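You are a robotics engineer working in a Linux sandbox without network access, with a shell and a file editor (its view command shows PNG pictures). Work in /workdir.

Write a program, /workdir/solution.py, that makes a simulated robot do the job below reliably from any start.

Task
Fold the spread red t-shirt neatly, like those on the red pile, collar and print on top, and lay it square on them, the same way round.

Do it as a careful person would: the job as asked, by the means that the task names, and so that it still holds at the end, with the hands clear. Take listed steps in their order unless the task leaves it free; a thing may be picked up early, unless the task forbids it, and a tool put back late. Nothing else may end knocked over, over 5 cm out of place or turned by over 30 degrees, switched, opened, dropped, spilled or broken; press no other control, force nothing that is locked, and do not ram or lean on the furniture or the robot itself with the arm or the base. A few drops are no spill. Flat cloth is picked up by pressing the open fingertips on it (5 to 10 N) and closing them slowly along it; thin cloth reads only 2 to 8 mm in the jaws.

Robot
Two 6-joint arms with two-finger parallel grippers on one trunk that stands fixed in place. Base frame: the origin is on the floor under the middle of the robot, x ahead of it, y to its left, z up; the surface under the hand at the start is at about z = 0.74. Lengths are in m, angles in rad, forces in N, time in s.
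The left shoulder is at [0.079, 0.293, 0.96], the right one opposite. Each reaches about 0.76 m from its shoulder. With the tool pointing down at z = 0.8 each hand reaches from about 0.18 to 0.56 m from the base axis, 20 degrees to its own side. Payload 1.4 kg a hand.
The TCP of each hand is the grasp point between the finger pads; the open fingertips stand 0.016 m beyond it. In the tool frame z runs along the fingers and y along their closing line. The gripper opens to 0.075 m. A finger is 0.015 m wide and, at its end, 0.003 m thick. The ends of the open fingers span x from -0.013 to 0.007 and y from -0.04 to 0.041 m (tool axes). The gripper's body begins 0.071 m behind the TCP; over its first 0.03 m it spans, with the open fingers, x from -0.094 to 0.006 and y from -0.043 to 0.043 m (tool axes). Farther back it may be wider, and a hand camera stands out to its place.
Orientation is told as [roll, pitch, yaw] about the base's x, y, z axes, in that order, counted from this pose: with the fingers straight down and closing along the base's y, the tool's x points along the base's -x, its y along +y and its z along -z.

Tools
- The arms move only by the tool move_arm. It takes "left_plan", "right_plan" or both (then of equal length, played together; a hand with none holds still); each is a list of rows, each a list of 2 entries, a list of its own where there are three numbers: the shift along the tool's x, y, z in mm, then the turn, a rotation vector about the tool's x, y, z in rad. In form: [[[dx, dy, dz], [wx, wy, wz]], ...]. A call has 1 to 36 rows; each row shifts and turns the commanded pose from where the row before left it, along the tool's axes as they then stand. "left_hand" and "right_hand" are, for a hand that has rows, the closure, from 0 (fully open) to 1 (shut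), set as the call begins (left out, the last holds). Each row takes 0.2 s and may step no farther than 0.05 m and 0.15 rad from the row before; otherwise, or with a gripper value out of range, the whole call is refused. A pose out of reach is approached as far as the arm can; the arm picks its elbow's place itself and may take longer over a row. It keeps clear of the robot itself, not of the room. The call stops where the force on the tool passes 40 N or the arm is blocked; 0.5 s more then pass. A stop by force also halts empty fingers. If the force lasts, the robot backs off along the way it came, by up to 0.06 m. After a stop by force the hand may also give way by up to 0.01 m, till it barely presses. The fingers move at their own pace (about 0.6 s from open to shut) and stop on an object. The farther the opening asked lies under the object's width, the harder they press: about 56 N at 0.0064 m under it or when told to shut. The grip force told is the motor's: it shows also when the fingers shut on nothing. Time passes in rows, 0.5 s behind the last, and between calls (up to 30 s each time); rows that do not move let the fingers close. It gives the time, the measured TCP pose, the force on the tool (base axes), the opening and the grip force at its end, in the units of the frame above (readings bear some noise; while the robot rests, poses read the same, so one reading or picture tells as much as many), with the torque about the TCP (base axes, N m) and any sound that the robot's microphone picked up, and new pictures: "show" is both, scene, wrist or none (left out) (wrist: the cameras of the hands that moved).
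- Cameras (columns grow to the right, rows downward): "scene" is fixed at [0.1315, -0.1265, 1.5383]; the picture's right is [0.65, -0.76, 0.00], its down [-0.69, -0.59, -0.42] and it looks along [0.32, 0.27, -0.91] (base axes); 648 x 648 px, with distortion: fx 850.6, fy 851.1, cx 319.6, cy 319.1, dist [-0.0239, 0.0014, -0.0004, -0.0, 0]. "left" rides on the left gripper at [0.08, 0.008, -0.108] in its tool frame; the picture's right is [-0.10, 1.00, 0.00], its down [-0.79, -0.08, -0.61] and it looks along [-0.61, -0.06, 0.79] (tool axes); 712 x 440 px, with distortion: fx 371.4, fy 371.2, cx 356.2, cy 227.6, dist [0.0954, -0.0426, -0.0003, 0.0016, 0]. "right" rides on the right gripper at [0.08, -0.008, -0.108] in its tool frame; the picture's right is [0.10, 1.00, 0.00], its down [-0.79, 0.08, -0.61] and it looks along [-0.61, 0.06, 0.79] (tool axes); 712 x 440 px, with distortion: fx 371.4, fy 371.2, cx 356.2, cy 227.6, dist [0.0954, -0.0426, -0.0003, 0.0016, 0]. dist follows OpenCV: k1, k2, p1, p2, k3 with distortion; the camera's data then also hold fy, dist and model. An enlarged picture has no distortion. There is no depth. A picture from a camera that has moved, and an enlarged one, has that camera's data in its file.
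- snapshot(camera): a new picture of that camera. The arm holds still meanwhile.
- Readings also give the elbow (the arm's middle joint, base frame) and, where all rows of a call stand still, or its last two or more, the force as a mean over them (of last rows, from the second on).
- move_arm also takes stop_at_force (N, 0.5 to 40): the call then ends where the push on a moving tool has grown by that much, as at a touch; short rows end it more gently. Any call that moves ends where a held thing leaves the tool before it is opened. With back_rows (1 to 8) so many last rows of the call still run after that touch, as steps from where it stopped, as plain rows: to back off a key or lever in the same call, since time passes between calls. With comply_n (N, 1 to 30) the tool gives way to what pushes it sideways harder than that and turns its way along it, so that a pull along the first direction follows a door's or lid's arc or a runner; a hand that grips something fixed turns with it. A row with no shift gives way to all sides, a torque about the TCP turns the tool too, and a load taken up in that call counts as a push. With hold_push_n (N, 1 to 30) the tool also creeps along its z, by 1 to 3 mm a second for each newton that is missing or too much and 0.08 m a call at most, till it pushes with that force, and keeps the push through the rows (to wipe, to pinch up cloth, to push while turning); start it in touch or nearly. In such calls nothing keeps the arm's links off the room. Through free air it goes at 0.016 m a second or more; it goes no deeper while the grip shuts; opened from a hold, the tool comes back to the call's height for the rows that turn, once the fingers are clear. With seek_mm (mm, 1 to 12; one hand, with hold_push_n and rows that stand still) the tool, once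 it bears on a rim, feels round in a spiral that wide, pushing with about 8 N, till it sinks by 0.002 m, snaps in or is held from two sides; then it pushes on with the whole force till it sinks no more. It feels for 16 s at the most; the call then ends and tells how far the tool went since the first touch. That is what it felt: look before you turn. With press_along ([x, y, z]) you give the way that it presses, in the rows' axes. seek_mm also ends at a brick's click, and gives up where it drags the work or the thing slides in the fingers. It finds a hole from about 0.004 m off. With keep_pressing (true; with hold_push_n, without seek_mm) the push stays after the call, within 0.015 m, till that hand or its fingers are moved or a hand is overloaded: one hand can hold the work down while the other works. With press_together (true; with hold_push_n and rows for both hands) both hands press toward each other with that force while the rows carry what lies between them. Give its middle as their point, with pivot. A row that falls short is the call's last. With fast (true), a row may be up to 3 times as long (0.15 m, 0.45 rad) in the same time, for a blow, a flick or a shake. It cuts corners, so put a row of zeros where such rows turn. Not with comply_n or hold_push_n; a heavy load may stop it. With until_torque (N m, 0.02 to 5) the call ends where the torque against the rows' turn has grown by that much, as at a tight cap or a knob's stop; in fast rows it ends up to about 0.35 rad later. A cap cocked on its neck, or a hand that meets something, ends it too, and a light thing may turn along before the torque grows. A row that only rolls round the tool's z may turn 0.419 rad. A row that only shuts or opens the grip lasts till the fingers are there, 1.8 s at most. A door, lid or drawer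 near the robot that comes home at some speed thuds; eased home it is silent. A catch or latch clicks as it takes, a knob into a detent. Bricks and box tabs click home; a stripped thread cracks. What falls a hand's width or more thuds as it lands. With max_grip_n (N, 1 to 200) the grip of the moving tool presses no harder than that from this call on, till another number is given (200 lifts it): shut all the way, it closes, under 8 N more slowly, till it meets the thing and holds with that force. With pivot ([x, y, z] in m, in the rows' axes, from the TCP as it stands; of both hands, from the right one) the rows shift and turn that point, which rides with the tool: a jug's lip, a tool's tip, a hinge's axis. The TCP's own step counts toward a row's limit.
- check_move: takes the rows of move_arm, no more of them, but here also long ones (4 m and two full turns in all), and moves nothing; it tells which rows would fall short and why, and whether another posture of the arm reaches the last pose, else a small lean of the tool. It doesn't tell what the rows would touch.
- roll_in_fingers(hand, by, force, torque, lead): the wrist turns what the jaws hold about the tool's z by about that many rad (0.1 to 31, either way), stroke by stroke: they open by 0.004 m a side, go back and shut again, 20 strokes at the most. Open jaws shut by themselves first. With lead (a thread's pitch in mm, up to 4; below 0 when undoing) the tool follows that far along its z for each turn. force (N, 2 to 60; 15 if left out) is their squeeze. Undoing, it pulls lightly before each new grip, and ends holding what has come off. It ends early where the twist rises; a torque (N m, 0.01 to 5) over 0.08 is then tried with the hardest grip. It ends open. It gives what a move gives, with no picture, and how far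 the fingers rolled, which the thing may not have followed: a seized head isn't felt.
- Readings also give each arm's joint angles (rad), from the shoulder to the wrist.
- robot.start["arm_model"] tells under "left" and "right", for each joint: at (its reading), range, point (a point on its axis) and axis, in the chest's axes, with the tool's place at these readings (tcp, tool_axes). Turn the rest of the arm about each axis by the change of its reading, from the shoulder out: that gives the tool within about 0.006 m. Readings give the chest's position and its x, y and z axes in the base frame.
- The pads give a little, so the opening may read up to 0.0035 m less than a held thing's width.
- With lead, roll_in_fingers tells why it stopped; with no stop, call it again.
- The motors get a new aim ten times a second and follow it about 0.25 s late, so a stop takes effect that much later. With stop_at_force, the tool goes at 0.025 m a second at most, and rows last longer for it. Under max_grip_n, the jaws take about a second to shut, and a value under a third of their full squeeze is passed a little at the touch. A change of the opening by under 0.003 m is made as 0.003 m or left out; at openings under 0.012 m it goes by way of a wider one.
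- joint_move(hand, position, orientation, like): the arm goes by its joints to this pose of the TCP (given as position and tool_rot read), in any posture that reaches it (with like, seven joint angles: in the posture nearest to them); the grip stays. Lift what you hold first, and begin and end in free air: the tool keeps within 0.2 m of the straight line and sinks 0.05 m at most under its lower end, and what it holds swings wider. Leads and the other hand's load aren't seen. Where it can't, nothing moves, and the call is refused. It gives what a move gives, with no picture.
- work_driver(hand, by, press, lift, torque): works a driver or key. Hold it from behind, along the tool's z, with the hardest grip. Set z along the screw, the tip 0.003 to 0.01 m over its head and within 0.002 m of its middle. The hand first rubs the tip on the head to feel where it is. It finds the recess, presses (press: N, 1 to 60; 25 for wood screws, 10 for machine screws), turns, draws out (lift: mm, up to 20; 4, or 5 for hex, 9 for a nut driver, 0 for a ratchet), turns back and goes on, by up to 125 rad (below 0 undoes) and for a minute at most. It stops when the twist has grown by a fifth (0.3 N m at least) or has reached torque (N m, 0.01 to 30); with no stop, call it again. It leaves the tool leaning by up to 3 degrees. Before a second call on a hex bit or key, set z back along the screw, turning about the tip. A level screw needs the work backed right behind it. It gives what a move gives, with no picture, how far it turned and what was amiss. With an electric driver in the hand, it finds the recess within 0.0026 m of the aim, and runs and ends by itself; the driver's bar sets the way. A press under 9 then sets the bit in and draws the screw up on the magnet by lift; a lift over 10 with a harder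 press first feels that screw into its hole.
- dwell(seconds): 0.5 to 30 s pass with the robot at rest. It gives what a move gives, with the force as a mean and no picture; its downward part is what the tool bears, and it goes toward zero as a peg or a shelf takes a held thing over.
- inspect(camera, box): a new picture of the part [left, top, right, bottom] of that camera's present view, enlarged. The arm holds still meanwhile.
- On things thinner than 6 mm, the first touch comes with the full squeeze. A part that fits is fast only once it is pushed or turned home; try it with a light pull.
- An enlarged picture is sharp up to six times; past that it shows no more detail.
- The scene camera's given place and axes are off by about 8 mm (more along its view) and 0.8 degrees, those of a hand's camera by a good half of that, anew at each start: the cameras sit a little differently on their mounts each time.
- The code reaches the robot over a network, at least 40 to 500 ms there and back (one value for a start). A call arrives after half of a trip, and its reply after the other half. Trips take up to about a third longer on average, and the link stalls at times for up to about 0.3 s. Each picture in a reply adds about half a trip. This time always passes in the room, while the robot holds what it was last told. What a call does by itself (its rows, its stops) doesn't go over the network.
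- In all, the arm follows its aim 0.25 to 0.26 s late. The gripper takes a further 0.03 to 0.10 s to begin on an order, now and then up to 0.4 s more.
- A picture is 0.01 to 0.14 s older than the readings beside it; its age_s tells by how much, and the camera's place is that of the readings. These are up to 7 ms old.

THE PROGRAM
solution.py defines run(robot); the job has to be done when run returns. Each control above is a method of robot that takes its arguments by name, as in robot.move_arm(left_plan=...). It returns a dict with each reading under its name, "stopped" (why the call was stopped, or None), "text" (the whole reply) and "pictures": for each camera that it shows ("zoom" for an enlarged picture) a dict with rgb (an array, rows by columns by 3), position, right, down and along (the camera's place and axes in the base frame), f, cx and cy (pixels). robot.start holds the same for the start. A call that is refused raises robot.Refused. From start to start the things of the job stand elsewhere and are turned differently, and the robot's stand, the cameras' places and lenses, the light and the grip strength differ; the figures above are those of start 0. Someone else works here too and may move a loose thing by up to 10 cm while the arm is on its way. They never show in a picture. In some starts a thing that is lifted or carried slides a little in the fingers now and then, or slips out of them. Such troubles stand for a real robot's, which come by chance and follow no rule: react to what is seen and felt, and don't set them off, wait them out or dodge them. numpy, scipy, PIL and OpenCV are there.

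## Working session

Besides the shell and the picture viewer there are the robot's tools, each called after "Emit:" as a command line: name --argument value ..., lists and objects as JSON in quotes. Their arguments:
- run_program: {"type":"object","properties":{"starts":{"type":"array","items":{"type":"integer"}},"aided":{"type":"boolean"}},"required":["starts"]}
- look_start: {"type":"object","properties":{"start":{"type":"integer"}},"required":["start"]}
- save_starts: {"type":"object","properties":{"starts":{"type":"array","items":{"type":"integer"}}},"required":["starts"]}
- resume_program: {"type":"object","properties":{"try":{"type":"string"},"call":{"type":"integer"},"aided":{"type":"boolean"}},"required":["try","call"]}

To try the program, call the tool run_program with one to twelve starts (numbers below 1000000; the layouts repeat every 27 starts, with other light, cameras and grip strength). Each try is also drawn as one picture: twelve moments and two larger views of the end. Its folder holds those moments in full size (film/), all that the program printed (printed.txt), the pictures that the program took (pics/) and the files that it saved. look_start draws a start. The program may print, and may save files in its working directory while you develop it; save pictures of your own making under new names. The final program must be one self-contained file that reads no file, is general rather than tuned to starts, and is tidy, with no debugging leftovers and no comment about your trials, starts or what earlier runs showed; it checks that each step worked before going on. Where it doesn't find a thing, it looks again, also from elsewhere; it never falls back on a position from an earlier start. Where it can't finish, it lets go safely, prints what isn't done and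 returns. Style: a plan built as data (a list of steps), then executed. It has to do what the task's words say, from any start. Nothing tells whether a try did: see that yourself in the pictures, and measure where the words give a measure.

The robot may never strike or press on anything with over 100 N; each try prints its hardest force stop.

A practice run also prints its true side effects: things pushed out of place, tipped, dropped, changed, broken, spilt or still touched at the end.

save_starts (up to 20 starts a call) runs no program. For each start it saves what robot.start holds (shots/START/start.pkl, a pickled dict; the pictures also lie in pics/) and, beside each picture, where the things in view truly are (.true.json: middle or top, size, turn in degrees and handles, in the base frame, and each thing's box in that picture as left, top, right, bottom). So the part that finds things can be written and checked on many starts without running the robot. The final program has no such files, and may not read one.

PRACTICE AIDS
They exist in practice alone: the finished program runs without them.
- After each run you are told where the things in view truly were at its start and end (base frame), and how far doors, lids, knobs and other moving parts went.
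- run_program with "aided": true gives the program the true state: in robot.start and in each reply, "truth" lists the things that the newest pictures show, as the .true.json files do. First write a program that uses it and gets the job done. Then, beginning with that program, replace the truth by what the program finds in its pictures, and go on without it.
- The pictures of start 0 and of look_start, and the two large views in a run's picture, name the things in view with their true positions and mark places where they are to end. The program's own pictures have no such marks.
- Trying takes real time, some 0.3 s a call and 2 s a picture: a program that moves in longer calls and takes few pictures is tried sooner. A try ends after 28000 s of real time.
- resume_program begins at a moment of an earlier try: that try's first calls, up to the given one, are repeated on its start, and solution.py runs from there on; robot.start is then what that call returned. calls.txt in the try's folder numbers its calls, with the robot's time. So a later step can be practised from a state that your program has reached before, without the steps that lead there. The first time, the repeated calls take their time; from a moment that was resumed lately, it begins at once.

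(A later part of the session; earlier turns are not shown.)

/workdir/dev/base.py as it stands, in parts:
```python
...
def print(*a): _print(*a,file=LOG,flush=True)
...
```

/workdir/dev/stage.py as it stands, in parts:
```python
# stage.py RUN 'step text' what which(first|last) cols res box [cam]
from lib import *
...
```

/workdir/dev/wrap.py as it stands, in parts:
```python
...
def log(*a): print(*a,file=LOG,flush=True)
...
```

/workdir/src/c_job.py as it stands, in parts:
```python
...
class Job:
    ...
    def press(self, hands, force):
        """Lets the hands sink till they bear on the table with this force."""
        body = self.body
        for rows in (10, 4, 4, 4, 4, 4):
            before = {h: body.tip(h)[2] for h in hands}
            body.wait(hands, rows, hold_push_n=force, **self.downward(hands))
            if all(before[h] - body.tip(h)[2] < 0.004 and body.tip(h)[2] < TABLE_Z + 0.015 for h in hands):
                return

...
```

Emit:
run_program --starts '[0,1,2,3,4,5,8,13,17,21,22,24]' --aided true

```text
start 0: the program ran to its end; ended at 272 s after 89 calls; force stops 0; side effects: tee pile was pushed out of place; picture: runs/018_start0/film.png
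truly, at the start (base frame, m): small red t-shirt middle [0.491, 0.054, 0.742], its own corners (two of the hem, then the upper outer ends) [[0.21, -0.093, 0.742], [0.257, 0.268, 0.743], [0.653, 0.309, 0.743], [0.581, -0.235, 0.743]], the middle of its top edge [0.713, 0.025, 0.742], 100% lying open; folded red t-shirt middle [0.333, -0.411, 0.771], turned -89.0 degrees; folded red t-shirt middle [0.33, -0.407, 0.75], turned -91.0 degrees
truly, at the end (base frame, m): small red t-shirt middle [0.369, -0.415, 0.794], its own corners (two of the hem, then the upper outer ends) [[0.472, -0.35, 0.79], [0.47, -0.464, 0.785], [0.402, -0.383, 0.798], [0.428, -0.43, 0.791]], the middle of its top edge [0.497, -0.387, 0.782], 30% lying open; folded red t-shirt middle [0.378, -0.395, 0.771], turned -84.0 degrees; folded red t-shirt middle [0.379, -0.376, 0.75], turned -84.0 degrees

start 1: the program ran to its end; ended at 236 s after 97 calls; force stops 0; side effects: none; picture: runs/018_start1/film.png
truly, at the start (base frame, m): small red t-shirt middle [0.467, 0.059, 0.742], its own corners (two of the hem, then the upper outer ends) [[0.246, -0.17, 0.742], [0.177, 0.189, 0.743], [0.54, 0.352, 0.743], [0.643, -0.187, 0.743]], the middle of its top edge [0.687, 0.101, 0.742], 100% lying open; folded red t-shirt middle [0.332, -0.411, 0.771], turned -89.0 degrees; folded red t-shirt middle [0.329, -0.408, 0.75], turned -91.0 degrees
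truly, at the end (base frame, m): small red t-shirt middle [0.325, -0.383, 0.791], its own corners (two of the hem, then the upper outer ends) [[0.438, -0.353, 0.79], [0.407, -0.492, 0.786], [0.388, -0.37, 0.797], [0.385, -0.413, 0.787]], the middle of its top edge [0.454, -0.383, 0.78], 31% lying open; folded red t-shirt middle [0.331, -0.394, 0.771], turned -91.0 degrees; folded red t-shirt middle [0.328, -0.397, 0.75], turned -94.0 degrees

start 2: the program ran to its end; ended at 237 s after 105 calls; force stops 0; side effects: tee pile was pushed out of place; picture: runs/018_start2/film.png
truly, at the start (base frame, m): small red t-shirt middle [0.49, 0.011, 0.742], its own corners (two of the hem, then the upper outer ends) [[0.242, -0.186, 0.742], [0.22, 0.178, 0.743], [0.6, 0.293, 0.743], [0.633, -0.255, 0.743]], the middle of its top edge [0.714, 0.025, 0.742], 100% lying open; folded red t-shirt middle [0.332, -0.461, 0.771], turned -89.0 degrees; folded red t-shirt middle [0.329, -0.458, 0.75], turned -91.0 degrees
truly, at the end (base frame, m): small red t-shirt middle [0.391, 0.139, 0.752], its own corners (two of the hem, then the upper outer ends) [[0.286, 0.221, 0.747], [0.253, 0.124, 0.748], [0.377, 0.162, 0.751], [0.357, 0.091, 0.749]], the middle of its top edge [0.274, 0.173, 0.742], 27% lying open; folded red t-shirt middle [0.37, -0.143, 0.771], turned -89.0 degrees; folded red t-shirt middle [0.366, -0.148, 0.75], turned -91.0 degrees
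Not done: lay the shirt on the pile - the cloth could not be pinched

start 3: the program ran to its end; ended at 223 s after 87 calls; force stops 0; side effects: none; picture: runs/018_start3/film.png
truly, at the start (base frame, m): small red t-shirt middle [0.467, 0.096, 0.742], its own corners (two of the hem, then the upper outer ends) [[0.216, -0.098, 0.742], [0.199, 0.267, 0.743], [0.581, 0.376, 0.743], [0.606, -0.172, 0.743]], the middle of its top edge [0.691, 0.106, 0.742], 100% lying open; folded red t-shirt middle [0.382, -0.411, 0.771], turned -89.0 degrees; folded red t-shirt middle [0.379, -0.408, 0.75], turned -91.0 degrees
truly, at the end (base frame, m): small red t-shirt middle [0.382, -0.402, 0.793], its own corners (two of the hem, then the upper outer ends) [[0.511, -0.304, 0.801], [0.47, -0.49, 0.786], [0.435, -0.389, 0.793], [0.427, -0.434, 0.788]], the middle of its top edge [0.51, -0.417, 0.781], 32% lying open; folded red t-shirt middle [0.387, -0.393, 0.771], turned -93.0 degrees; folded red t-shirt middle [0.385, -0.394, 0.75], turned -94.0 degrees

start 4: the program ran to its end; ended at 143 s after 61 calls; force stops 0; side effects: none; picture: runs/018_start4/film.png
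truly, at the start (base frame, m): small red t-shirt middle [0.486, 0.088, 0.742], its own corners (two of the hem, then the upper outer ends) [[0.179, 0.008, 0.742], [0.307, 0.349, 0.743], [0.702, 0.3, 0.743], [0.509, -0.214, 0.743]], the middle of its top edge [0.696, 0.009, 0.742], 100% lying open; folded red t-shirt middle [0.332, -0.411, 0.771], turned -89.0 degrees; folded red t-shirt middle [0.329, -0.408, 0.75], turned -91.0 degrees
truly, at the end (base frame, m): small red t-shirt middle [0.345, 0.111, 0.746], its own corners (two of the hem, then the upper outer ends) [[0.501, -0.122, 0.749], [0.265, -0.097, 0.752], [0.32, 0.296, 0.755], [0.592, 0.141, 0.742]], the middle of its top edge [0.355, 0.311, 0.742], 71% lying open; folded red t-shirt middle [0.332, -0.411, 0.771], turned -89.0 degrees; folded red t-shirt middle [0.329, -0.408, 0.75], turned -91.0 degrees
Not done: fold the far side in - the cloth could not be pinched

start 5: the program ran to its end; ended at 265 s after 113 calls; force stops 0; side effects: none; picture: runs/018_start5/film.png
truly, at the start (base frame, m): small red t-shirt middle [0.456, -0.009, 0.742], its own corners (two of the hem, then the upper outer ends) [[0.228, -0.23, 0.742], [0.171, 0.13, 0.743], [0.538, 0.282, 0.743], [0.624, -0.26, 0.743]], the middle of its top edge [0.677, 0.027, 0.742], 100% lying open; folded red t-shirt middle [0.332, -0.511, 0.771], turned -89.0 degrees; folded red t-shirt middle [0.329, -0.508, 0.75], turned -91.0 degrees
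truly, at the end (base frame, m): small red t-shirt middle [0.323, -0.513, 0.792], its own corners (two of the hem, then the upper outer ends) [[0.398, -0.447, 0.787], [0.391, -0.617, 0.761], [0.418, -0.54, 0.783], [0.379, -0.533, 0.788]], the middle of its top edge [0.459, -0.513, 0.768], 33% lying open; folded red t-shirt middle [0.33, -0.496, 0.771], turned -93.0 degrees

start 8: the program ran to its end; ended at 181 s after 80 calls; force stops 0; side effects: none; picture: runs/018_start8/film.png
truly, at the start (base frame, m): small red t-shirt middle [0.51, 0.151, 0.742], its own corners (two of the hem, then the upper outer ends) [[0.228, 0.006, 0.742], [0.278, 0.367, 0.743], [0.673, 0.405, 0.743], [0.598, -0.139, 0.743]], the middle of its top edge [0.732, 0.12, 0.742], 100% lying open; folded red t-shirt middle [0.382, -0.361, 0.771], turned -89.0 degrees; folded red t-shirt middle [0.379, -0.358, 0.75], turned -91.0 degrees
truly, at the end (base frame, m): small red t-shirt middle [0.489, 0.036, 0.748], its own corners (two of the hem, then the upper outer ends) [[0.249, -0.05, 0.76], [0.246, 0.001, 0.755], [0.651, 0.086, 0.757], [0.566, 0.097, 0.762]], the middle of its top edge [0.69, 0.098, 0.742], 52% lying open; folded red t-shirt middle [0.382, -0.361, 0.771], turned -89.0 degrees; folded red t-shirt middle [0.379, -0.358, 0.75], turned -91.0 degrees
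Not done: fold the hem up to the collar - the cloth could not be pinched

start 13: the program ran to its end; ended at 230 s after 93 calls; force stops 0; side effects: none; picture: runs/018_start13/film.png
truly, at the start (base frame, m): small red t-shirt middle [0.432, 0.043, 0.742], its own corners (two of the hem, then the upper outer ends) [[0.173, -0.141, 0.742], [0.171, 0.224, 0.743], [0.558, 0.318, 0.743], [0.56, -0.231, 0.743]], the middle of its top edge [0.656, 0.044, 0.742], 100% lying open; folded red t-shirt middle [0.332, -0.461, 0.771], turned -89.0 degrees; folded red t-shirt middle [0.329, -0.458, 0.75], turned -91.0 degrees
truly, at the end (base frame, m): small red t-shirt middle [0.317, -0.453, 0.792], its own corners (two of the hem, then the upper outer ends) [[0.388, -0.375, 0.79], [0.392, -0.532, 0.785], [0.41, -0.474, 0.785], [0.355, -0.45, 0.791]], the middle of its top edge [0.451, -0.448, 0.765], 33% lying open

start 17: the program ran to its end; ended at 219 s after 92 calls; force stops 0; side effects: none; picture: runs/018_start17/film.png
truly, at the start (base frame, m): small red t-shirt middle [0.492, 0.136, 0.742], its own corners (two of the hem, then the upper outer ends) [[0.241, -0.058, 0.742], [0.224, 0.306, 0.743], [0.606, 0.416, 0.743], [0.632, -0.132, 0.743]], the middle of its top edge [0.716, 0.147, 0.742], 100% lying open; folded red t-shirt middle [0.332, -0.361, 0.771], turned -89.0 degrees; folded red t-shirt middle [0.329, -0.358, 0.75], turned -91.0 degrees
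truly, at the end (base frame, m): small red t-shirt middle [0.33, -0.355, 0.791], its own corners (two of the hem, then the upper outer ends) [[0.42, -0.217, 0.742], [0.402, -0.426, 0.786], [0.365, -0.385, 0.789], [0.435, -0.353, 0.782]], the middle of its top edge [0.457, -0.402, 0.773], 34% lying open; folded red t-shirt middle [0.334, -0.356, 0.771], turned -95.0 degrees; folded red t-shirt middle [0.33, -0.361, 0.75], turned -97.0 degrees

start 21: the program ran to its end; ended at 169 s after 72 calls; force stops 0; side effects: none; picture: runs/018_start21/film.png
truly, at the start (base frame, m): small red t-shirt middle [0.464, -0.013, 0.742], its own corners (two of the hem, then the upper outer ends) [[0.21, -0.203, 0.742], [0.199, 0.162, 0.743], [0.583, 0.265, 0.743], [0.599, -0.284, 0.743]], the middle of its top edge [0.688, -0.006, 0.742], 100% lying open; folded red t-shirt middle [0.332, -0.461, 0.771], turned -89.0 degrees; folded red t-shirt middle [0.329, -0.458, 0.75], turned -91.0 degrees
truly, at the end (base frame, m): small red t-shirt middle [0.491, 0.041, 0.749], its own corners (two of the hem, then the upper outer ends) [[0.249, -0.036, 0.76], [0.252, 0.06, 0.751], [0.644, 0.068, 0.759], [0.596, 0.097, 0.759]], the middle of its top edge [0.697, 0.093, 0.742], 49% lying open; folded red t-shirt middle [0.332, -0.461, 0.771], turned -89.0 degrees; folded red t-shirt middle [0.329, -0.458, 0.75], turned -91.0 degrees
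Not done: fold the hem up to the collar - the cloth could not be pinched

start 22: the program ran to its end; ended at 127 s after 62 calls; force stops 0; side effects: none; picture: runs/018_start22/film.png
truly, at the start (base frame, m): small red t-shirt middle [0.46, -0.077, 0.742], its own corners (two of the hem, then the upper outer ends) [[0.165, -0.196, 0.742], [0.248, 0.159, 0.743], [0.646, 0.161, 0.743], [0.521, -0.373, 0.743]], the middle of its top edge [0.678, -0.128, 0.742], 100% lying open; folded red t-shirt middle [0.332, -0.561, 0.771], turned -89.0 degrees; folded red t-shirt middle [0.329, -0.558, 0.75], turned -91.0 degrees
truly, at the end (base frame, m): small red t-shirt middle [0.411, 0.047, 0.747], its own corners (two of the hem, then the upper outer ends) [[0.363, -0.216, 0.742], [0.18, 0.03, 0.75], [0.259, 0.242, 0.741], [0.659, -0.086, 0.742]], the middle of its top edge [0.538, 0.177, 0.742], 75% lying open; folded red t-shirt middle [0.332, -0.561, 0.771], turned -89.0 degrees; folded red t-shirt middle [0.329, -0.558, 0.75], turned -91.0 degrees
Not done: fold the near side in - the cloth could not be pinched

start 24: the program ran to its end; ended at 112 s after 44 calls; force stops 0; side effects: none; picture: runs/018_start24/film.png
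truly, at the start (base frame, m): small red t-shirt middle [0.529, -0.121, 0.742], its own corners (two of the hem, then the upper outer ends) [[0.284, -0.323, 0.742], [0.256, 0.041, 0.743], [0.634, 0.163, 0.743], [0.677, -0.384, 0.743]], the middle of its top edge [0.752, -0.103, 0.742], 100% lying open; folded red t-shirt middle [0.382, -0.561, 0.771], turned -89.0 degrees; folded red t-shirt middle [0.379, -0.558, 0.75], turned -91.0 degrees
truly, at the end (base frame, m): small red t-shirt middle [0.478, 0.023, 0.745], its own corners (two of the hem, then the upper outer ends) [[0.665, -0.19, 0.751], [0.308, -0.19, 0.742], [0.274, 0.226, 0.742], [0.74, 0.024, 0.742]], the middle of its top edge [0.523, 0.218, 0.742], 83% lying open; folded red t-shirt middle [0.382, -0.561, 0.771], turned -89.0 degrees; folded red t-shirt middle [0.379, -0.558, 0.75], turned -91.0 degrees
Not done: fold the near side in - the cloth could not be pinched
```

```bash
cd /workdir/dev && python3 stage.py 018 'lay the shirt' laid last 6 0.0011 -0.17,0.17,-0.15,0.15 && cp m.png m1.png && BARE=1 python3 stage.py 018 'far side' look last 6 0.0013 -0.03,0.53,-0.15,0.16
```

```text
(no output)
```

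View /workdir/dev/m1.png

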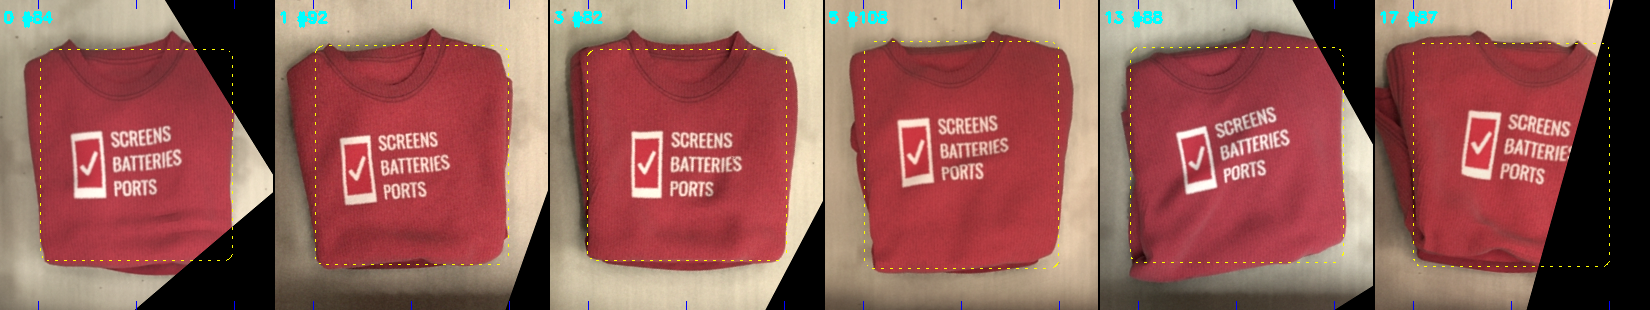

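View /workdir/dev/m.png

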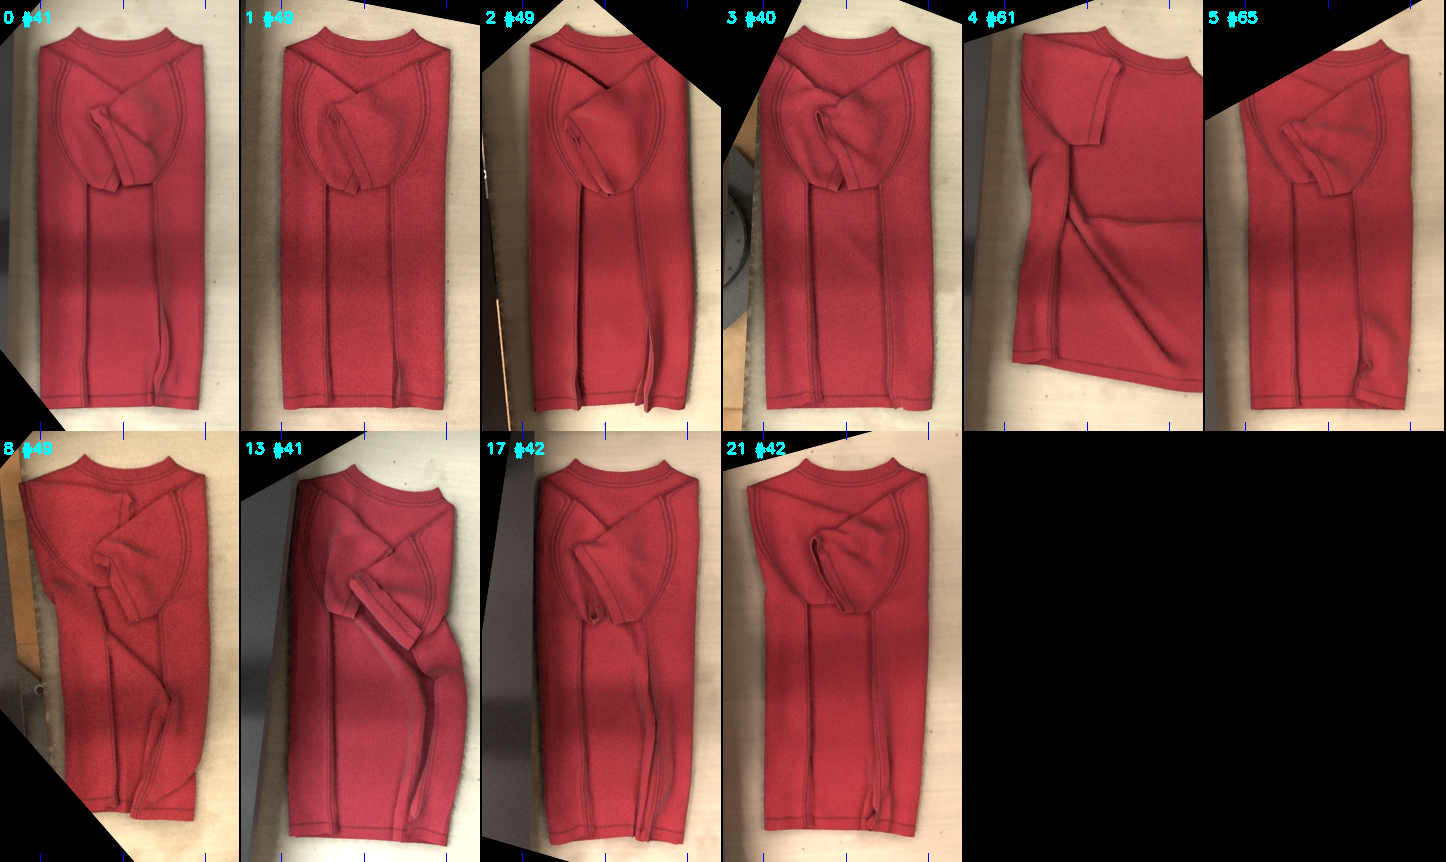

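```bash
cd /workdir && cat > dev/short.py <<'EOF'
# short.py RUN START 'step text' : compact log of a step
import sys,re,glob
run,no,step=sys.argv[1:4]
for n in no.split(','):
    d=glob.glob(f'/workdir/runs/{run}*start{n}')[0]; on=False; print('#####',n)
    for l in open(d+'/log.txt'):
        if l.startswith('==='): on=step in l; continue
        if not on or ('truth' in l and len(sys.argv)<5): continue
        l=re.sub(r'press_along=\[[^\]]*\] ?','',l); l=re.sub(r'np\.float64|array|show=\w+ ?','',l); l=re.sub(r'(\.\d{3})\d{2,}',r'\1',l)
        l=l.replace('hold_push_n','push').replace('_hand','').replace('[ ','[').replace(' ]',']'); l=re.sub(r' +',' ',l); l=re.sub(r'(g[\d.]+) [\d.]+',r'\1',l).replace('0.','.').replace(', ',' ')
        print(l.rstrip()[:210])
EOF
python3 dev/short.py 018 24 'near side'; python3 dev/short.py 018 21 'hem up' | head -24
```

```text
##### 24
#21 [62.7] n=17 left=.53 right=.53 l [.241 .211 .764] a[-1.45 .05 .06] F[-1 -1 1] g.035 | r [.19 -.135 .766] a[.85 -.06 -.78] F[-1 -1 2] g.035
 * hover {'right': (.0 ([. .])) 'left': ((.93) ([.003 -.006]))} shirt [.342 -.226 1.159 1. 1. 1. 1. ]
#22 [65.0] n=6 l [.252 .21 .755] a[-1.46 .05 .03] F[-2 1 1] g.035 | r [.187 -.138 .755] a[.79 -.05 -.72] F[2 2 -2] g.035
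#23 [67.8] n=10 push=6 l [.254 .206 .74] a[-1.46 .06 .02] F[-3 2 7] g.035 | r [.187 -.138 .745] a[.79 -.05 -.7] F[1 1 6] g.035
#24 [69.5] n=4 push=6 l [.254 .206 .74] a[-1.46 .06 .02] F[-2 2 9] g.035 | r [.187 -.138 .744] a[.79 -.05 -.7] F[2 0 8] g.035
#25 [71.1] n=4 push=6 left=1.0 right=1.0 l [.267 .207 .74] a[-1.45 .05 .02] F[-4 1 8] g.0024 | r [.19 -.14 .743] a[.79 -.01 -.7] F[-5 2 8] g.0
 * pinched .7254 {'left': ([.372 .235]) 'right': ([.021 .175])} shirt [.344 -.226 1.184 1. 1. 1. 1. ]
#26 [73.4] n=5 left=.6 right=.6 l [.271 .208 .741] a[-1.46 .1 .03] F[4 -1 2] g.0304 | r [.19 -.139 .744] a[.63 .18 -.53] F[8 2 9] g.0301
#27 [74.7] n=3 l [.264 .213 .795] a[-1.45 .09 .02] F[1 -1 -2] g.0304 | r [.177 -.142 .772] a[.61 .2 -.56] F[0 0 -2] g.0301
 > right hand out of reach approached as far as the arm can: row 2 (row 2: the arm would meet the robot's body; short by .018 m and .017 rad)
#28 [77.4] n=9 l [.326 .439 .948] a[-1.1 -.01 -. ] F[-4 -2 -2] g.0304 | r [.33 -.438 .947] a[1.09 .01 -. ] F[-4 3 -2] g.0301
 * look .3323 shirt [.394 -.229 1.259 1. 1. 1. 1. ]
#29 [81.0] n=11 left=.53 right=.53 l [.252 .196 .764] a[-1.36 .05 -.01] F[0 0 1] g.0353 | r [.231 -.155 .765] a[1.26 -.05 -. ] F[0 -1 1] g.035
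 * hover {'right': (.0 ([-. .])) 'left': ((.98) ([.009 -.005]))} shirt [.394 -.229 1.259 1. 1. 1. 1. ]
#30 [82.4] n=1 l [.262 .202 .755] a[-1.35 .06 -. ] F[-1 -1 1] g.0353 | r [.233 -.153 .757] a[1.26 -.05 -. ] F[-1 0 3] g.035
#31 [85.2] n=10 push=6 l [.262 .203 .74] a[-1.36 .06 -. ] F[-2 -1 8] g.0353 | r [.232 -.154 .738] a[1.26 -.05 -.01] F[-1 0 8] g.035
#32 [86.9] n=4 push=6 l [.262 .203 .74] a[-1.36 .06 -. ] F[-1 -1 9] g.0353 | r [.232 -.154 .738] a[1.25 -.05 -.01] F[-1 0 10] g.035
#33 [88.6] n=4 push=6 left=1.0 right=1.0 l [.274 .208 .74] a[-1.35 .06 -.01] F[-3 0 7] g.0021 | r [.233 -.153 .737] a[1.25 -. . ] F[-6 2 8] g.0
 * pinched .4008 {'left': ([.398 .235]) 'right': ([.041 .164])} shirt [.376 -.243 1.259 1. 1. 1. 1. ]
#34 [9.7] n=4 left=.6 right=.6 l [.277 .209 .741] a[-1.36 .1 .01] F[2 0 1] g.0301 | r [.238 -.153 .738] a[1.28 -.03 -.01] F[2 -4 4] g.0297
#35 [92.2] n=3 l [.27 .212 .83] a[-1.35 .09 . ] F[1 1 -2] g.0301 | r [.23 -.153 .823] a[1.28 -. -.01] F[0 1 -1] g.0301
#36 [94.6] n=8 l [.331 .439 .947] a[-1.1 -.01 -.01] F[-4 -1 -2] g.0301 | r [.326 -.439 .944] a[1.1 .01 -. ] F[-3 1 -3] g.0301
 * look .296 shirt [.392 -.228 1.235 1. 1. 1. 1. ]
#37 [98.3] n=11 left=.53 right=.53 l [.256 .201 .763] a[-1.38 .05 -.01] F[0 1 2] g.0353 | r [.228 -.147 .766] a[1.24 -.04 -. ] F[0 0 2] g.035
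 * hover {'right': (.0 ([. .])) 'left': (.0 ([. .]))} shirt [.392 -.228 1.235 1. 1. 1. 1. ]
#38 [99.6] n=1 l [.26 .199 .755] a[-1.37 .05 . ] F[0 0 2] g.0353 | r [.23 -.149 .756] a[1.24 -.05 -.03] F[-2 -2 1] g.035
#39 [102.4] n=10 push=6 l [.264 .198 .74] a[-1.37 .06 .01] F[-1 0 6] g.0353 | r [.236 -.145 .739] a[1.24 -.06 -.02] F[0 0 7] g.035
#40 [104.1] n=4 push=6 l [.264 .198 .74] a[-1.37 .06 .01] F[0 -2 8] g.0353 | r [.236 -.145 .739] a[1.24 -.06 -.02] F[-2 0 8] g.035
#41 [105.7] n=4 push=6 left=1.0 right=1.0 l [.275 .203 .74] a[-1.37 .06 -.01] F[-3 1 8] g.0021 | r [.228 -.143 .737] a[1.23 .03 -.01] F[-7 1 8] g.0
 * pinched .2348 {'left': ([.372 .238]) 'right': ([.029 .167])} shirt [.376 -.227 1.232 1. 1. 1. 1. ]
#42 [107.8] n=4 left=.6 right=.6 l [.276 .203 .741] a[-1.37 .1 .01] F[3 -1 2] g.0297 | r [.215 -.138 .738] a[1.26 .08 -.03] F[-2 -1 7] g.0297
#43 [109.2] n=3 l [.269 .207 .829] a[-1.37 .09 -. ] F[0 1 -1] g.0301 | r [.212 -.139 .823] a[1.27 .07 -.02] F[-1 -1 -2] g.0301
#44 [111.8] n=8 l [.328 .44 .946] a[-1.09 -.01 -.01] F[-4 -2 -2] g.0301 | r [.329 -.443 .95] a[1.1 -.01 . ] F[-3 2 -2] g.0301
 * look .3138 shirt [.39 -.228 1.216 1. 1. 1. 1. ]
##### 21
#49 [115.1] n=17 left=.47 right=.47 l [.217 .07 .766] a[-1.88 .04 .87] F[-4 0 1] g.0401 | r [.254 -.087 .768] a[1.83 -.05 .45] F[-2 -1 2] g.0396
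 * hover {'right': (.0 ([. .])) 'left': (.0 ([. .]))} shirt [.231 -.015 .263 .105 .105 .096 .108]
#50 [116.5] n=3 l [.216 .069 .757] a[-2.09 .04 .82] F[-3 1 1] g.0401 | r [.257 -.089 .756] a[1.83 -.04 .44] F[-3 0 0] g.0396
#51 [119.1] n=10 push=6 l [.215 .067 .745] a[-2.09 .02 .82] F[-1 5 10] g.0401 | r [.259 -.089 .747] a[1.83 -.04 .45] F[-2 -1 8] g.0396
#52 [12.5] n=4 push=6 l [.215 .067 .745] a[-2.09 .02 .82] F[0 5 8] g.0401 | r [.259 -.089 .747] a[1.83 -.04 .45] F[-1 -1 9] g.0396
#53 [122.3] n=4 push=6 left=1.0 right=1.0 l [.214 .066 .745] a[-2.08 .02 .82] F[0 5 10] g.0 | r [.264 -.084 .748] a[1.83 -.07 .47] F[-1 -2 9] g.0017
 * pinched .639 {'left': ([.025 .085]) 'right': ([.035 -.074])} shirt [.212 -.022 .259 .105 .105 .096 .108]
#54 [124.1] n=5 left=.6 right=.6 l [.202 .071 .748] a[-2.07 -.22 .71] F[2 4 9] g.0298 | r [.269 -.082 .749] a[1.82 -.13 .47] F[3 -1 5] g.0295
#55 [125.3] n=3 l [.198 .068 .832] a[-2.09 -.2 .71] F[0 1 -2] g.03 | r [.26 -.085 .831] a[1.83 -.12 .47] F[-2 -2 -1] g.0298
#56 [128.1] n=10 l [.332 .44 .944] a[-1.11 .01 .01] F[-1 0 1] g.03 | r [.33 -.44 .947] a[1.1 .02 -.02] F[-5 1 -3] g.0298
 * look .6068 shirt [.213 -.021 .24 .106 .106 .092 .101]
#57 [133.3] n=21 left=.47 right=.47 l [.199 .063 .766] a[-.56 .05 -.23] F[1 -2 0] g.0401 | r [.234 -.091 .765] a[1.59 -.04 .87] F[-1 -2 1] g.0396
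 * hover {'right': (.0 ([-. .])) 'left': (.0 ([. -.]))} shirt [.213 -.021 .24 .106 .106 .092 .101]
#58 [135.3] n=6 l [.199 .06 .759] a[-.61 .04 -.53] F[-4 4 2] g.0401 | r [.238 -.09 .758] a[1.63 -.05 .81] F[-2 0 1] g.0396
#59 [137.9] n=10 push=6 l [.19 .069 .742] a[-.61 .04 -.53] F[4 -3 4] g.0398 | r [.237 -.083 .75] a[1.63 -.04 .81] F[-1 -4 9] g.0396
#60 [139.3] n=4 push=6 l [.19 .069 .742] a[-.6 .03 -.52] F[5 -3 5] g.0398 | r [.237 -.083 .75] a[1.63 -.04 .81] F[-1 -4 9] g.0396
#61 [143.7] n=4 push=6 left=1.0 right=1.0 l [.183 .06 .741] a[-.58 -. -.52] F[4 -7 8] g.0 | r [.246 -.065 .75] a[1.65 -.09 .86] F[-1 -3 7] g.0
 * pinched .6832 {'left': ([-.008 .089]) 'right': ([.022 -.047])} shirt [.213 -.025 .249 .106 .106 .092 .101]
#62 [146.3] n=8 left=.6 right=.6 l [.189 .074 .748] a[-.77 -.58 -.28] F[12 4 16] g.03 | r [.236 -.067 .752] a[1.66 -.04 .76] F[-1 0 -2] g.03
#63 [147.3] n=3 l [.164 .077 .756] a[-.75 -.63 -.33] F[1 0 -2] g.03 | r [.232 -.068 .811] a[1.65 -.06 .78] F[0 0 1] g.03
 > left hand out of reach approached as far as the arm can: row 2 (row 2: the arm would meet the robot's body; short by .031 m and .017 rad)
#64 [15.0] n=10 l [.327 .442 .946] a[-1.1 -.01 .01] F[-5 -2 -2] g.03 | r [.332 -.439 .945] a[1.1 .01 -. ] F[-4 2 -2] g.03
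 * look .5946 shirt [.214 -.024 .243 .108 .103 .089 .099]
```

```bash
cd /workdir && sed -i "s/.replace('0.','.')//" dev/short.py && python3 dev/short.py 018 24 'sideways'; python3 dev/short.py 018 21,0 'toward the robot'; python3 dev/short.py 018 4 'closer'; for d in runs/018_*; do echo $d; awk '/^===/{s=$0} /\* look/{ if (s ~ /sideways|closer|toward|round/) print "   ", substr(s,5,22), $0}' $d/log.txt | cut -c1-95; done
```

```text
##### 24
#7 [22.6] n=8 left=0.92 right=0.92 l [0.456 0.035 0.752] a[-0.44 -0.01 0.09] F[-6 4 1] g0.0066 | r [0.482 -0.285 0.754] a[0.36 -0. -0.01] F[0 0 1] g0.0059
#8 [25.4] n=10 push=3 l [0.455 0.037 0.745] a[-0.44 -0.01 0.08] F[-1 0 4] g0.0063 | r [0.481 -0.285 0.737] a[0.36 -0. -0. ] F[0 0 4] g0.0059
#9 [27.0] n=4 push=3 l [0.455 0.037 0.745] a[-0.44 -0.01 0.08] F[-1 1 4] g0.0063 | r [0.481 -0.285 0.737] a[0.36 -0. -0. ] F[0 1 5] g0.0059
#10 [30.1] n=11 push=2 l [0.39 0.219 0.742] a[-0.36 -0.03 0.05] F[3 -3 6] g0.0063 | r [0.428 -0.097 0.737] a[0.44 -0.02 -0. ] F[-3 -4 6] g0.0059
#11 [31.6] n=1 push=2 l [0.379 0.235 0.742] a[-0.36 0.02 0.01] F[2 -2 6] g0.0059 | r [0.425 -0.088 0.737] a[0.43 -0. -0. ] F[-2 -3 5] g0.0059
#12 [33.1] n=3 l [0.38 0.237 0.815] a[-0.36 0.02 0.02] F[0 1 -3] g0.0059 | r [0.426 -0.092 0.805] a[0.43 -0.01 0.01] F[1 2 -1] g0.0059
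#13 [35.8] n=9 l [0.33 0.44 0.946] a[-1.09 -0.01 -0. ] F[3 -1 0] g0.0059 | r [0.331 -0.436 0.949] a[1.09 0. -0. ] F[-1 0 -2] g0.0059
 * look 0.8641 shirt [0.203 0.047 0.085 1. 1. 1. 1. ]
#14 [41.6] n=22 left=0.92 right=0.92 l [0.544 0.236 0.752] a[-1.15 0.06 0.04] F[-5 0 2] g0.0059 | r [0.249 -0.08 0.753] a[-0.35 -0.04 -0.16] F[-1 -3 2] g0.0059
#15 [44.5] n=10 push=3 l [0.546 0.236 0.743] a[-1.15 0.06 0.04] F[-3 0 5] g0.0059 | r [0.251 -0.077 0.74] a[-0.35 -0.03 -0.16] F[-1 -2 6] g0.0059
#16 [46.1] n=4 push=3 l [0.546 0.236 0.742] a[-1.15 0.06 0.04] F[-3 0 5] g0.0059 | r [0.251 -0.077 0.74] a[-0.35 -0.03 -0.16] F[0 -1 6] g0.0059
#17 [51.9] n=24 push=2 l [0.347 0.157 0.743] a[0.34 0. 0.03] F[4 1 6] g0.0059 | r [0.621 -0.172 0.74] a[1.16 -0.29 0.24] F[-10 -3 2] g0.0059
#18 [53.3] n=3 push=2 l [0.337 0.15 0.742] a[0.35 -0.01 0. ] F[3 1 4] g0.0059 | r [0.632 -0.167 0.74] a[1.16 -0.32 0.25] F[-7 -3 4] g0.0059
#19 [54.7] n=3 l [0.339 0.149 0.819] a[0.35 -0.02 0.01] F[-3 2 -1] g0.0059 | r [0.629 -0.168 0.804] a[1.17 -0.37 0.3] F[6 2 0] g0.0059
#20 [57.8] n=11 l [0.331 0.441 0.947] a[-1.1 0. -0.] F[-4 -3 -2] g0.0059 | r [0.331 -0.438 0.945] a[1.1 -0. 0.] F[0 1 -2] g0.0059
 * look 0.5995 shirt [0.342 -0.226 1.159 1. 1. 1. 1. ]
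##### 21
#43 [98.8] n=20 left=0.92 right=0.92 l [0.255 0.13 0.761] a[0.27 0.01 -0.12] F[-2 0 0] g0.006 | r [0.376 -0.136 0.762] a[1.26 0. 0. ] F[0 0 1] g0.0055
#44 [101.3] n=10 push=3 l [0.257 0.128 0.742] a[0.27 0.01 -0.12] F[0 -1 3] g0.006 | r [0.378 -0.135 0.746] a[1.26 -0. 0. ] F[-1 -1 5] g0.0058
#45 [102.7] n=4 push=3 l [0.257 0.128 0.741] a[0.26 0.01 -0.12] F[0 1 4] g0.006 | r [0.378 -0.135 0.745] a[1.26 -0. 0. ] F[-1 -1 6] g0.0058
#46 [106.8] n=16 push=2 l [0.542 0.083 0.74] a[-1.26 0.15 0.16] F[-9 5 3] g0.006 | r [0.288 -0.058 0.747] a[-0.26 -0.02 -0. ] F[-1 -2 5] g0.0055
#47 [107.9] n=2 l [0.542 0.082 0.812] a[-1.26 0.19 0.2] F[7 -3 1] g0.006 | r [0.29 -0.058 0.823] a[-0.26 -0.01 0.01] F[0 -2 -1] g0.0055
#48 [110.7] n=11 l [0.329 0.439 0.946] a[-1.1 -0. 0.] F[1 -1 -2] g0.006 | r [0.33 -0.441 0.945] a[1.09 0. 0. ] F[-4 2 -2] g0.0055
 * look 0.5718 shirt [0.231 -0.015 0.263 0.105 0.105 0.096 0.108]
##### 0
#42 [121.0] n=20 left=0.92 right=0.92 l [0.237 0.147 0.76] a[0.31 0.02 -0.19] F[-2 1 1] g0.0051 | r [0.374 -0.111 0.762] a[1.3 -0. -0.] F[-2 -2 2] g0.0054
#43 [123.9] n=10 push=3 l [0.238 0.146 0.742] a[0.31 0.02 -0.19] F[0 1 6] g0.0051 | r [0.376 -0.11 0.737] a[1.3 -0. -0.] F[-1 0 4] g0.0054
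#44 [125.7] n=4 push=3 l [0.238 0.145 0.742] a[0.31 0.02 -0.19] F[0 -1 6] g0.0051 | r [0.375 -0.109 0.737] a[1.3 -0. -0.] F[-2 0 5] g0.0054
#45 [130.4] n=18 push=2 l [0.545 0.084 0.741] a[-1.3 0.16 0.15] F[-1 1 3] g0.0051 | r [0.288 -0.057 0.738] a[-0.29 -0.01 -0.01] F[-1 -4 5] g0.0054
#46 [131.7] n=2 l [0.544 0.086 0.805] a[-1.31 0.19 0.18] F[0 0 -1] g0.0051 | r [0.287 -0.059 0.816] a[-0.29 -0.01 -0. ] F[0 0 -1] g0.0054
#47 [134.9] n=11 l [0.329 0.441 0.946] a[-1.1 0.01 0. ] F[-1 0 -2] g0.0051 | r [0.333 -0.437 0.946] a[1.1 0.01 -0.01] F[-2 1 -1] g0.0054
 * look 0.6702 shirt [0.234 -0.003 0.183 0.108 0.103 0.106 0.096]
##### 4
#30 [78.5] n=12 left=0.92 right=0.92 l [0.41 0.159 0.764] a[-1.1 0. -0.] F[0 0 1] g0.0059 | r [0.413 -0.188 0.764] a[1.11 0. -0. ] F[-2 0 0] g0.0065
#31 [81.3] n=10 push=3 l [0.41 0.159 0.743] a[-1.1 -0. -0.] F[-1 0 5] g0.0061 | r [0.413 -0.188 0.746] a[1.11 0. -0. ] F[-1 0 5] g0.0065
#32 [82.8] n=4 push=3 l [0.41 0.16 0.743] a[-1.1 -0. -0.] F[0 1 6] g0.0061 | r [0.413 -0.187 0.746] a[1.11 0. 0. ] F[-1 0 5] g0.0065
#33 [85.6] n=10 push=2 l [0.272 0.232 0.744] a[-1.11 0.08 0.06] F[4 -3 8] g0.0059 | r [0.253 -0.104 0.746] a[1.1 -0.05 0. ] F[3 -2 8] g0.0061
#34 [86.8] n=2 push=2 l [0.237 0.249 0.744] a[-1.11 0.01 -0.02] F[3 -2 7] g0.0059 | r [0.241 -0.101 0.746] a[1.09 -0. 0.01] F[4 0 6] g0.0063
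#35 [88.2] n=3 l [0.236 0.25 0.819] a[-1.1 0.01 -0.02] F[-1 0 -2] g0.0059 | r [0.243 -0.1 0.822] a[1.09 -0.01 0.01] F[0 -1 -1] g0.0065
#36 [90.8] n=9 l [0.331 0.438 0.946] a[-1.1 0. -0.] F[-3 -2 -2] g0.0059 | r [0.328 -0.442 0.948] a[1.1 -0. -0.01] F[-3 2 -2] g0.0065
 * look 0.4091 shirt [0.317 -0.153 1.692 0.103 0.102 1. 1. ]
runs/018_start0
    turn the shirt sideway   * look 0.9427 shirt [ 0.486 -0.206  1.526  1.     1.     1.     1.
    draw the shirt closer   * look 0.9908 shirt [ 0.307 -0.163  1.587  0.108  0.106  1.     1. 
    turn the hem toward th   * look 0.6702 shirt [ 0.234 -0.003  0.183  0.108  0.103  0.106  0.
    turn the folded shirt    * look 0.9488 shirt [0.34  0.142 2.842 0.232 0.211]
runs/018_start1
    turn the shirt sideway   * look 0.9416 shirt [ 0.479 -0.206  1.511  1.     1.     1.     1.
    draw the shirt closer   * look 0.9765 shirt [ 0.31  -0.165  1.588  0.107  0.108  1.     1. 
    turn the hem toward th   * look 0.7233 shirt [ 0.234 -0.004  0.135  0.108  0.106  0.106  0.
    turn the folded shirt    * look 0.8939 shirt [0.34  0.143 2.902 0.241 0.213]
runs/018_start13
    turn the shirt sideway   * look 0.6847 shirt [ 0.492 -0.212  1.524  1.     1.     1.     1.
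    draw the shirt closer   * look 0.4356 shirt [ 0.309 -0.16   1.573  0.107  0.109  1.     1. 
    turn the hem toward th   * look 0.4635 shirt [ 0.236 -0.004  0.131  0.101  0.111  0.127  0.
    turn the folded shirt    * look 0.7673 shirt [0.34  0.146 2.589 0.237 0.234]
runs/018_start17
    turn the shirt sideway   * look 0.8508 shirt [ 0.48  -0.173  1.509  1.     1.     1.     1.
    draw the shirt closer   * look 0.9874 shirt [ 0.31  -0.163  1.595  0.109  0.101  1.     1. 
    turn the hem toward th   * look 0.4826 shirt [ 0.237 -0.013  0.132  0.093  0.101  0.096  0.
    turn the folded shirt    * look 0.926 shirt [0.358 0.138 2.743 0.246 0.216]
runs/018_start2
    turn the shirt sideway   * look 0.9587 shirt [ 0.485 -0.212  1.506  1.     1.     1.     1.
    draw the shirt closer   * look 0.9494 shirt [ 0.3   -0.164  1.575  0.114  0.095  1.     1. 
    turn the hem toward th   * look 0.9262 shirt [ 0.243 -0.015  0.154  0.111  0.078  0.112  0.
    turn the folded shirt    * look 0.8876 shirt [0.375 0.144 2.74  0.233 0.206]
runs/018_start21
    turn the shirt sideway   * look 0.6966 shirt [ 0.483 -0.202  1.537  1.     1.     1.     1.
    draw the shirt closer   * look 0.7475 shirt [ 0.303 -0.173  1.519  0.108  0.107  1.     1. 
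    turn the hem toward th   * look 0.5718 shirt [ 0.231 -0.015  0.263  0.105  0.105  0.096  0.
runs/018_start22
    turn the shirt sideway   * look 0.6828 shirt [ 0.173  0.069 -0.057  1.     1.     1.     1.
    turn the shirt sideway   * look 0.4198 shirt [ 0.573 -0.139  2.319  1.     1.     1.     1.
runs/018_start24
    turn the shirt sideway   * look 0.8641 shirt [0.203 0.047 0.085 1.    1.    1.    1.   ]
    turn the shirt sideway   * look 0.5995 shirt [ 0.342 -0.226  1.159  1.     1.     1.     1.
runs/018_start3
    turn the shirt sideway   * look 0.9775 shirt [ 0.484 -0.209  1.527  1.     1.     1.     1.
    draw the shirt closer   * look 0.9753 shirt [ 0.307 -0.163  1.592  0.106  0.111  1.     1. 
    turn the hem toward th   * look 0.6968 shirt [ 0.234 -0.007  0.168  0.102  0.11   0.118  0.
    turn the folded shirt    * look 0.9443 shirt [0.339 0.146 2.824 0.232 0.219]
runs/018_start4
    turn the shirt sideway   * look 0.8034 shirt [0.187 0.063 0.048 1.    1.    1.    1.   ]
    turn the shirt sideway   * look 0.6188 shirt [ 0.498 -0.184  1.57   1.     1.     1.     1.
    draw the shirt closer   * look 0.4091 shirt [ 0.317 -0.153  1.692  0.103  0.102  1.     1. 
runs/018_start5
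    turn the shirt sideway   * look 0.7053 shirt [ 0.494 -0.205  1.551  1.     1.     1.     1.
    draw the shirt closer   * look 0.5803 shirt [ 0.309 -0.136  1.569  0.105  0.105  1.     1. 
    turn the hem toward th   * look 0.6352 shirt [ 0.234 -0.001  0.176  0.1    0.109  0.112  0.
    turn the folded shirt    * look 0.9796 shirt [0.34  0.134 2.939 0.249 0.213]
runs/018_start8
    turn the shirt sideway   * look 0.7494 shirt [0.208 0.081 0.156 1.    1.    1.    1.   ]
    turn the shirt sideway   * look 0.5814 shirt [ 0.481 -0.167  1.528  1.     1.     1.     1.
    draw the shirt closer   * look 0.7127 shirt [ 0.278 -0.163  1.491  0.107  0.111  1.     1. 
    turn the hem toward th   * look 0.4035 shirt [ 0.26  -0.024  0.296  0.1    0.113  0.108  0.
```

```bash
cd /workdir/dev && python3 stage.py 018 'sideways' look all 6 0.0024 -0.06,0.56,-0.33,0.33 && cp m.png m1.png && python3 stage.py 018 'toward the robot' look last 9 0.0018 -0.03,0.53,-0.16,0.16
```

```text
(no output)
```

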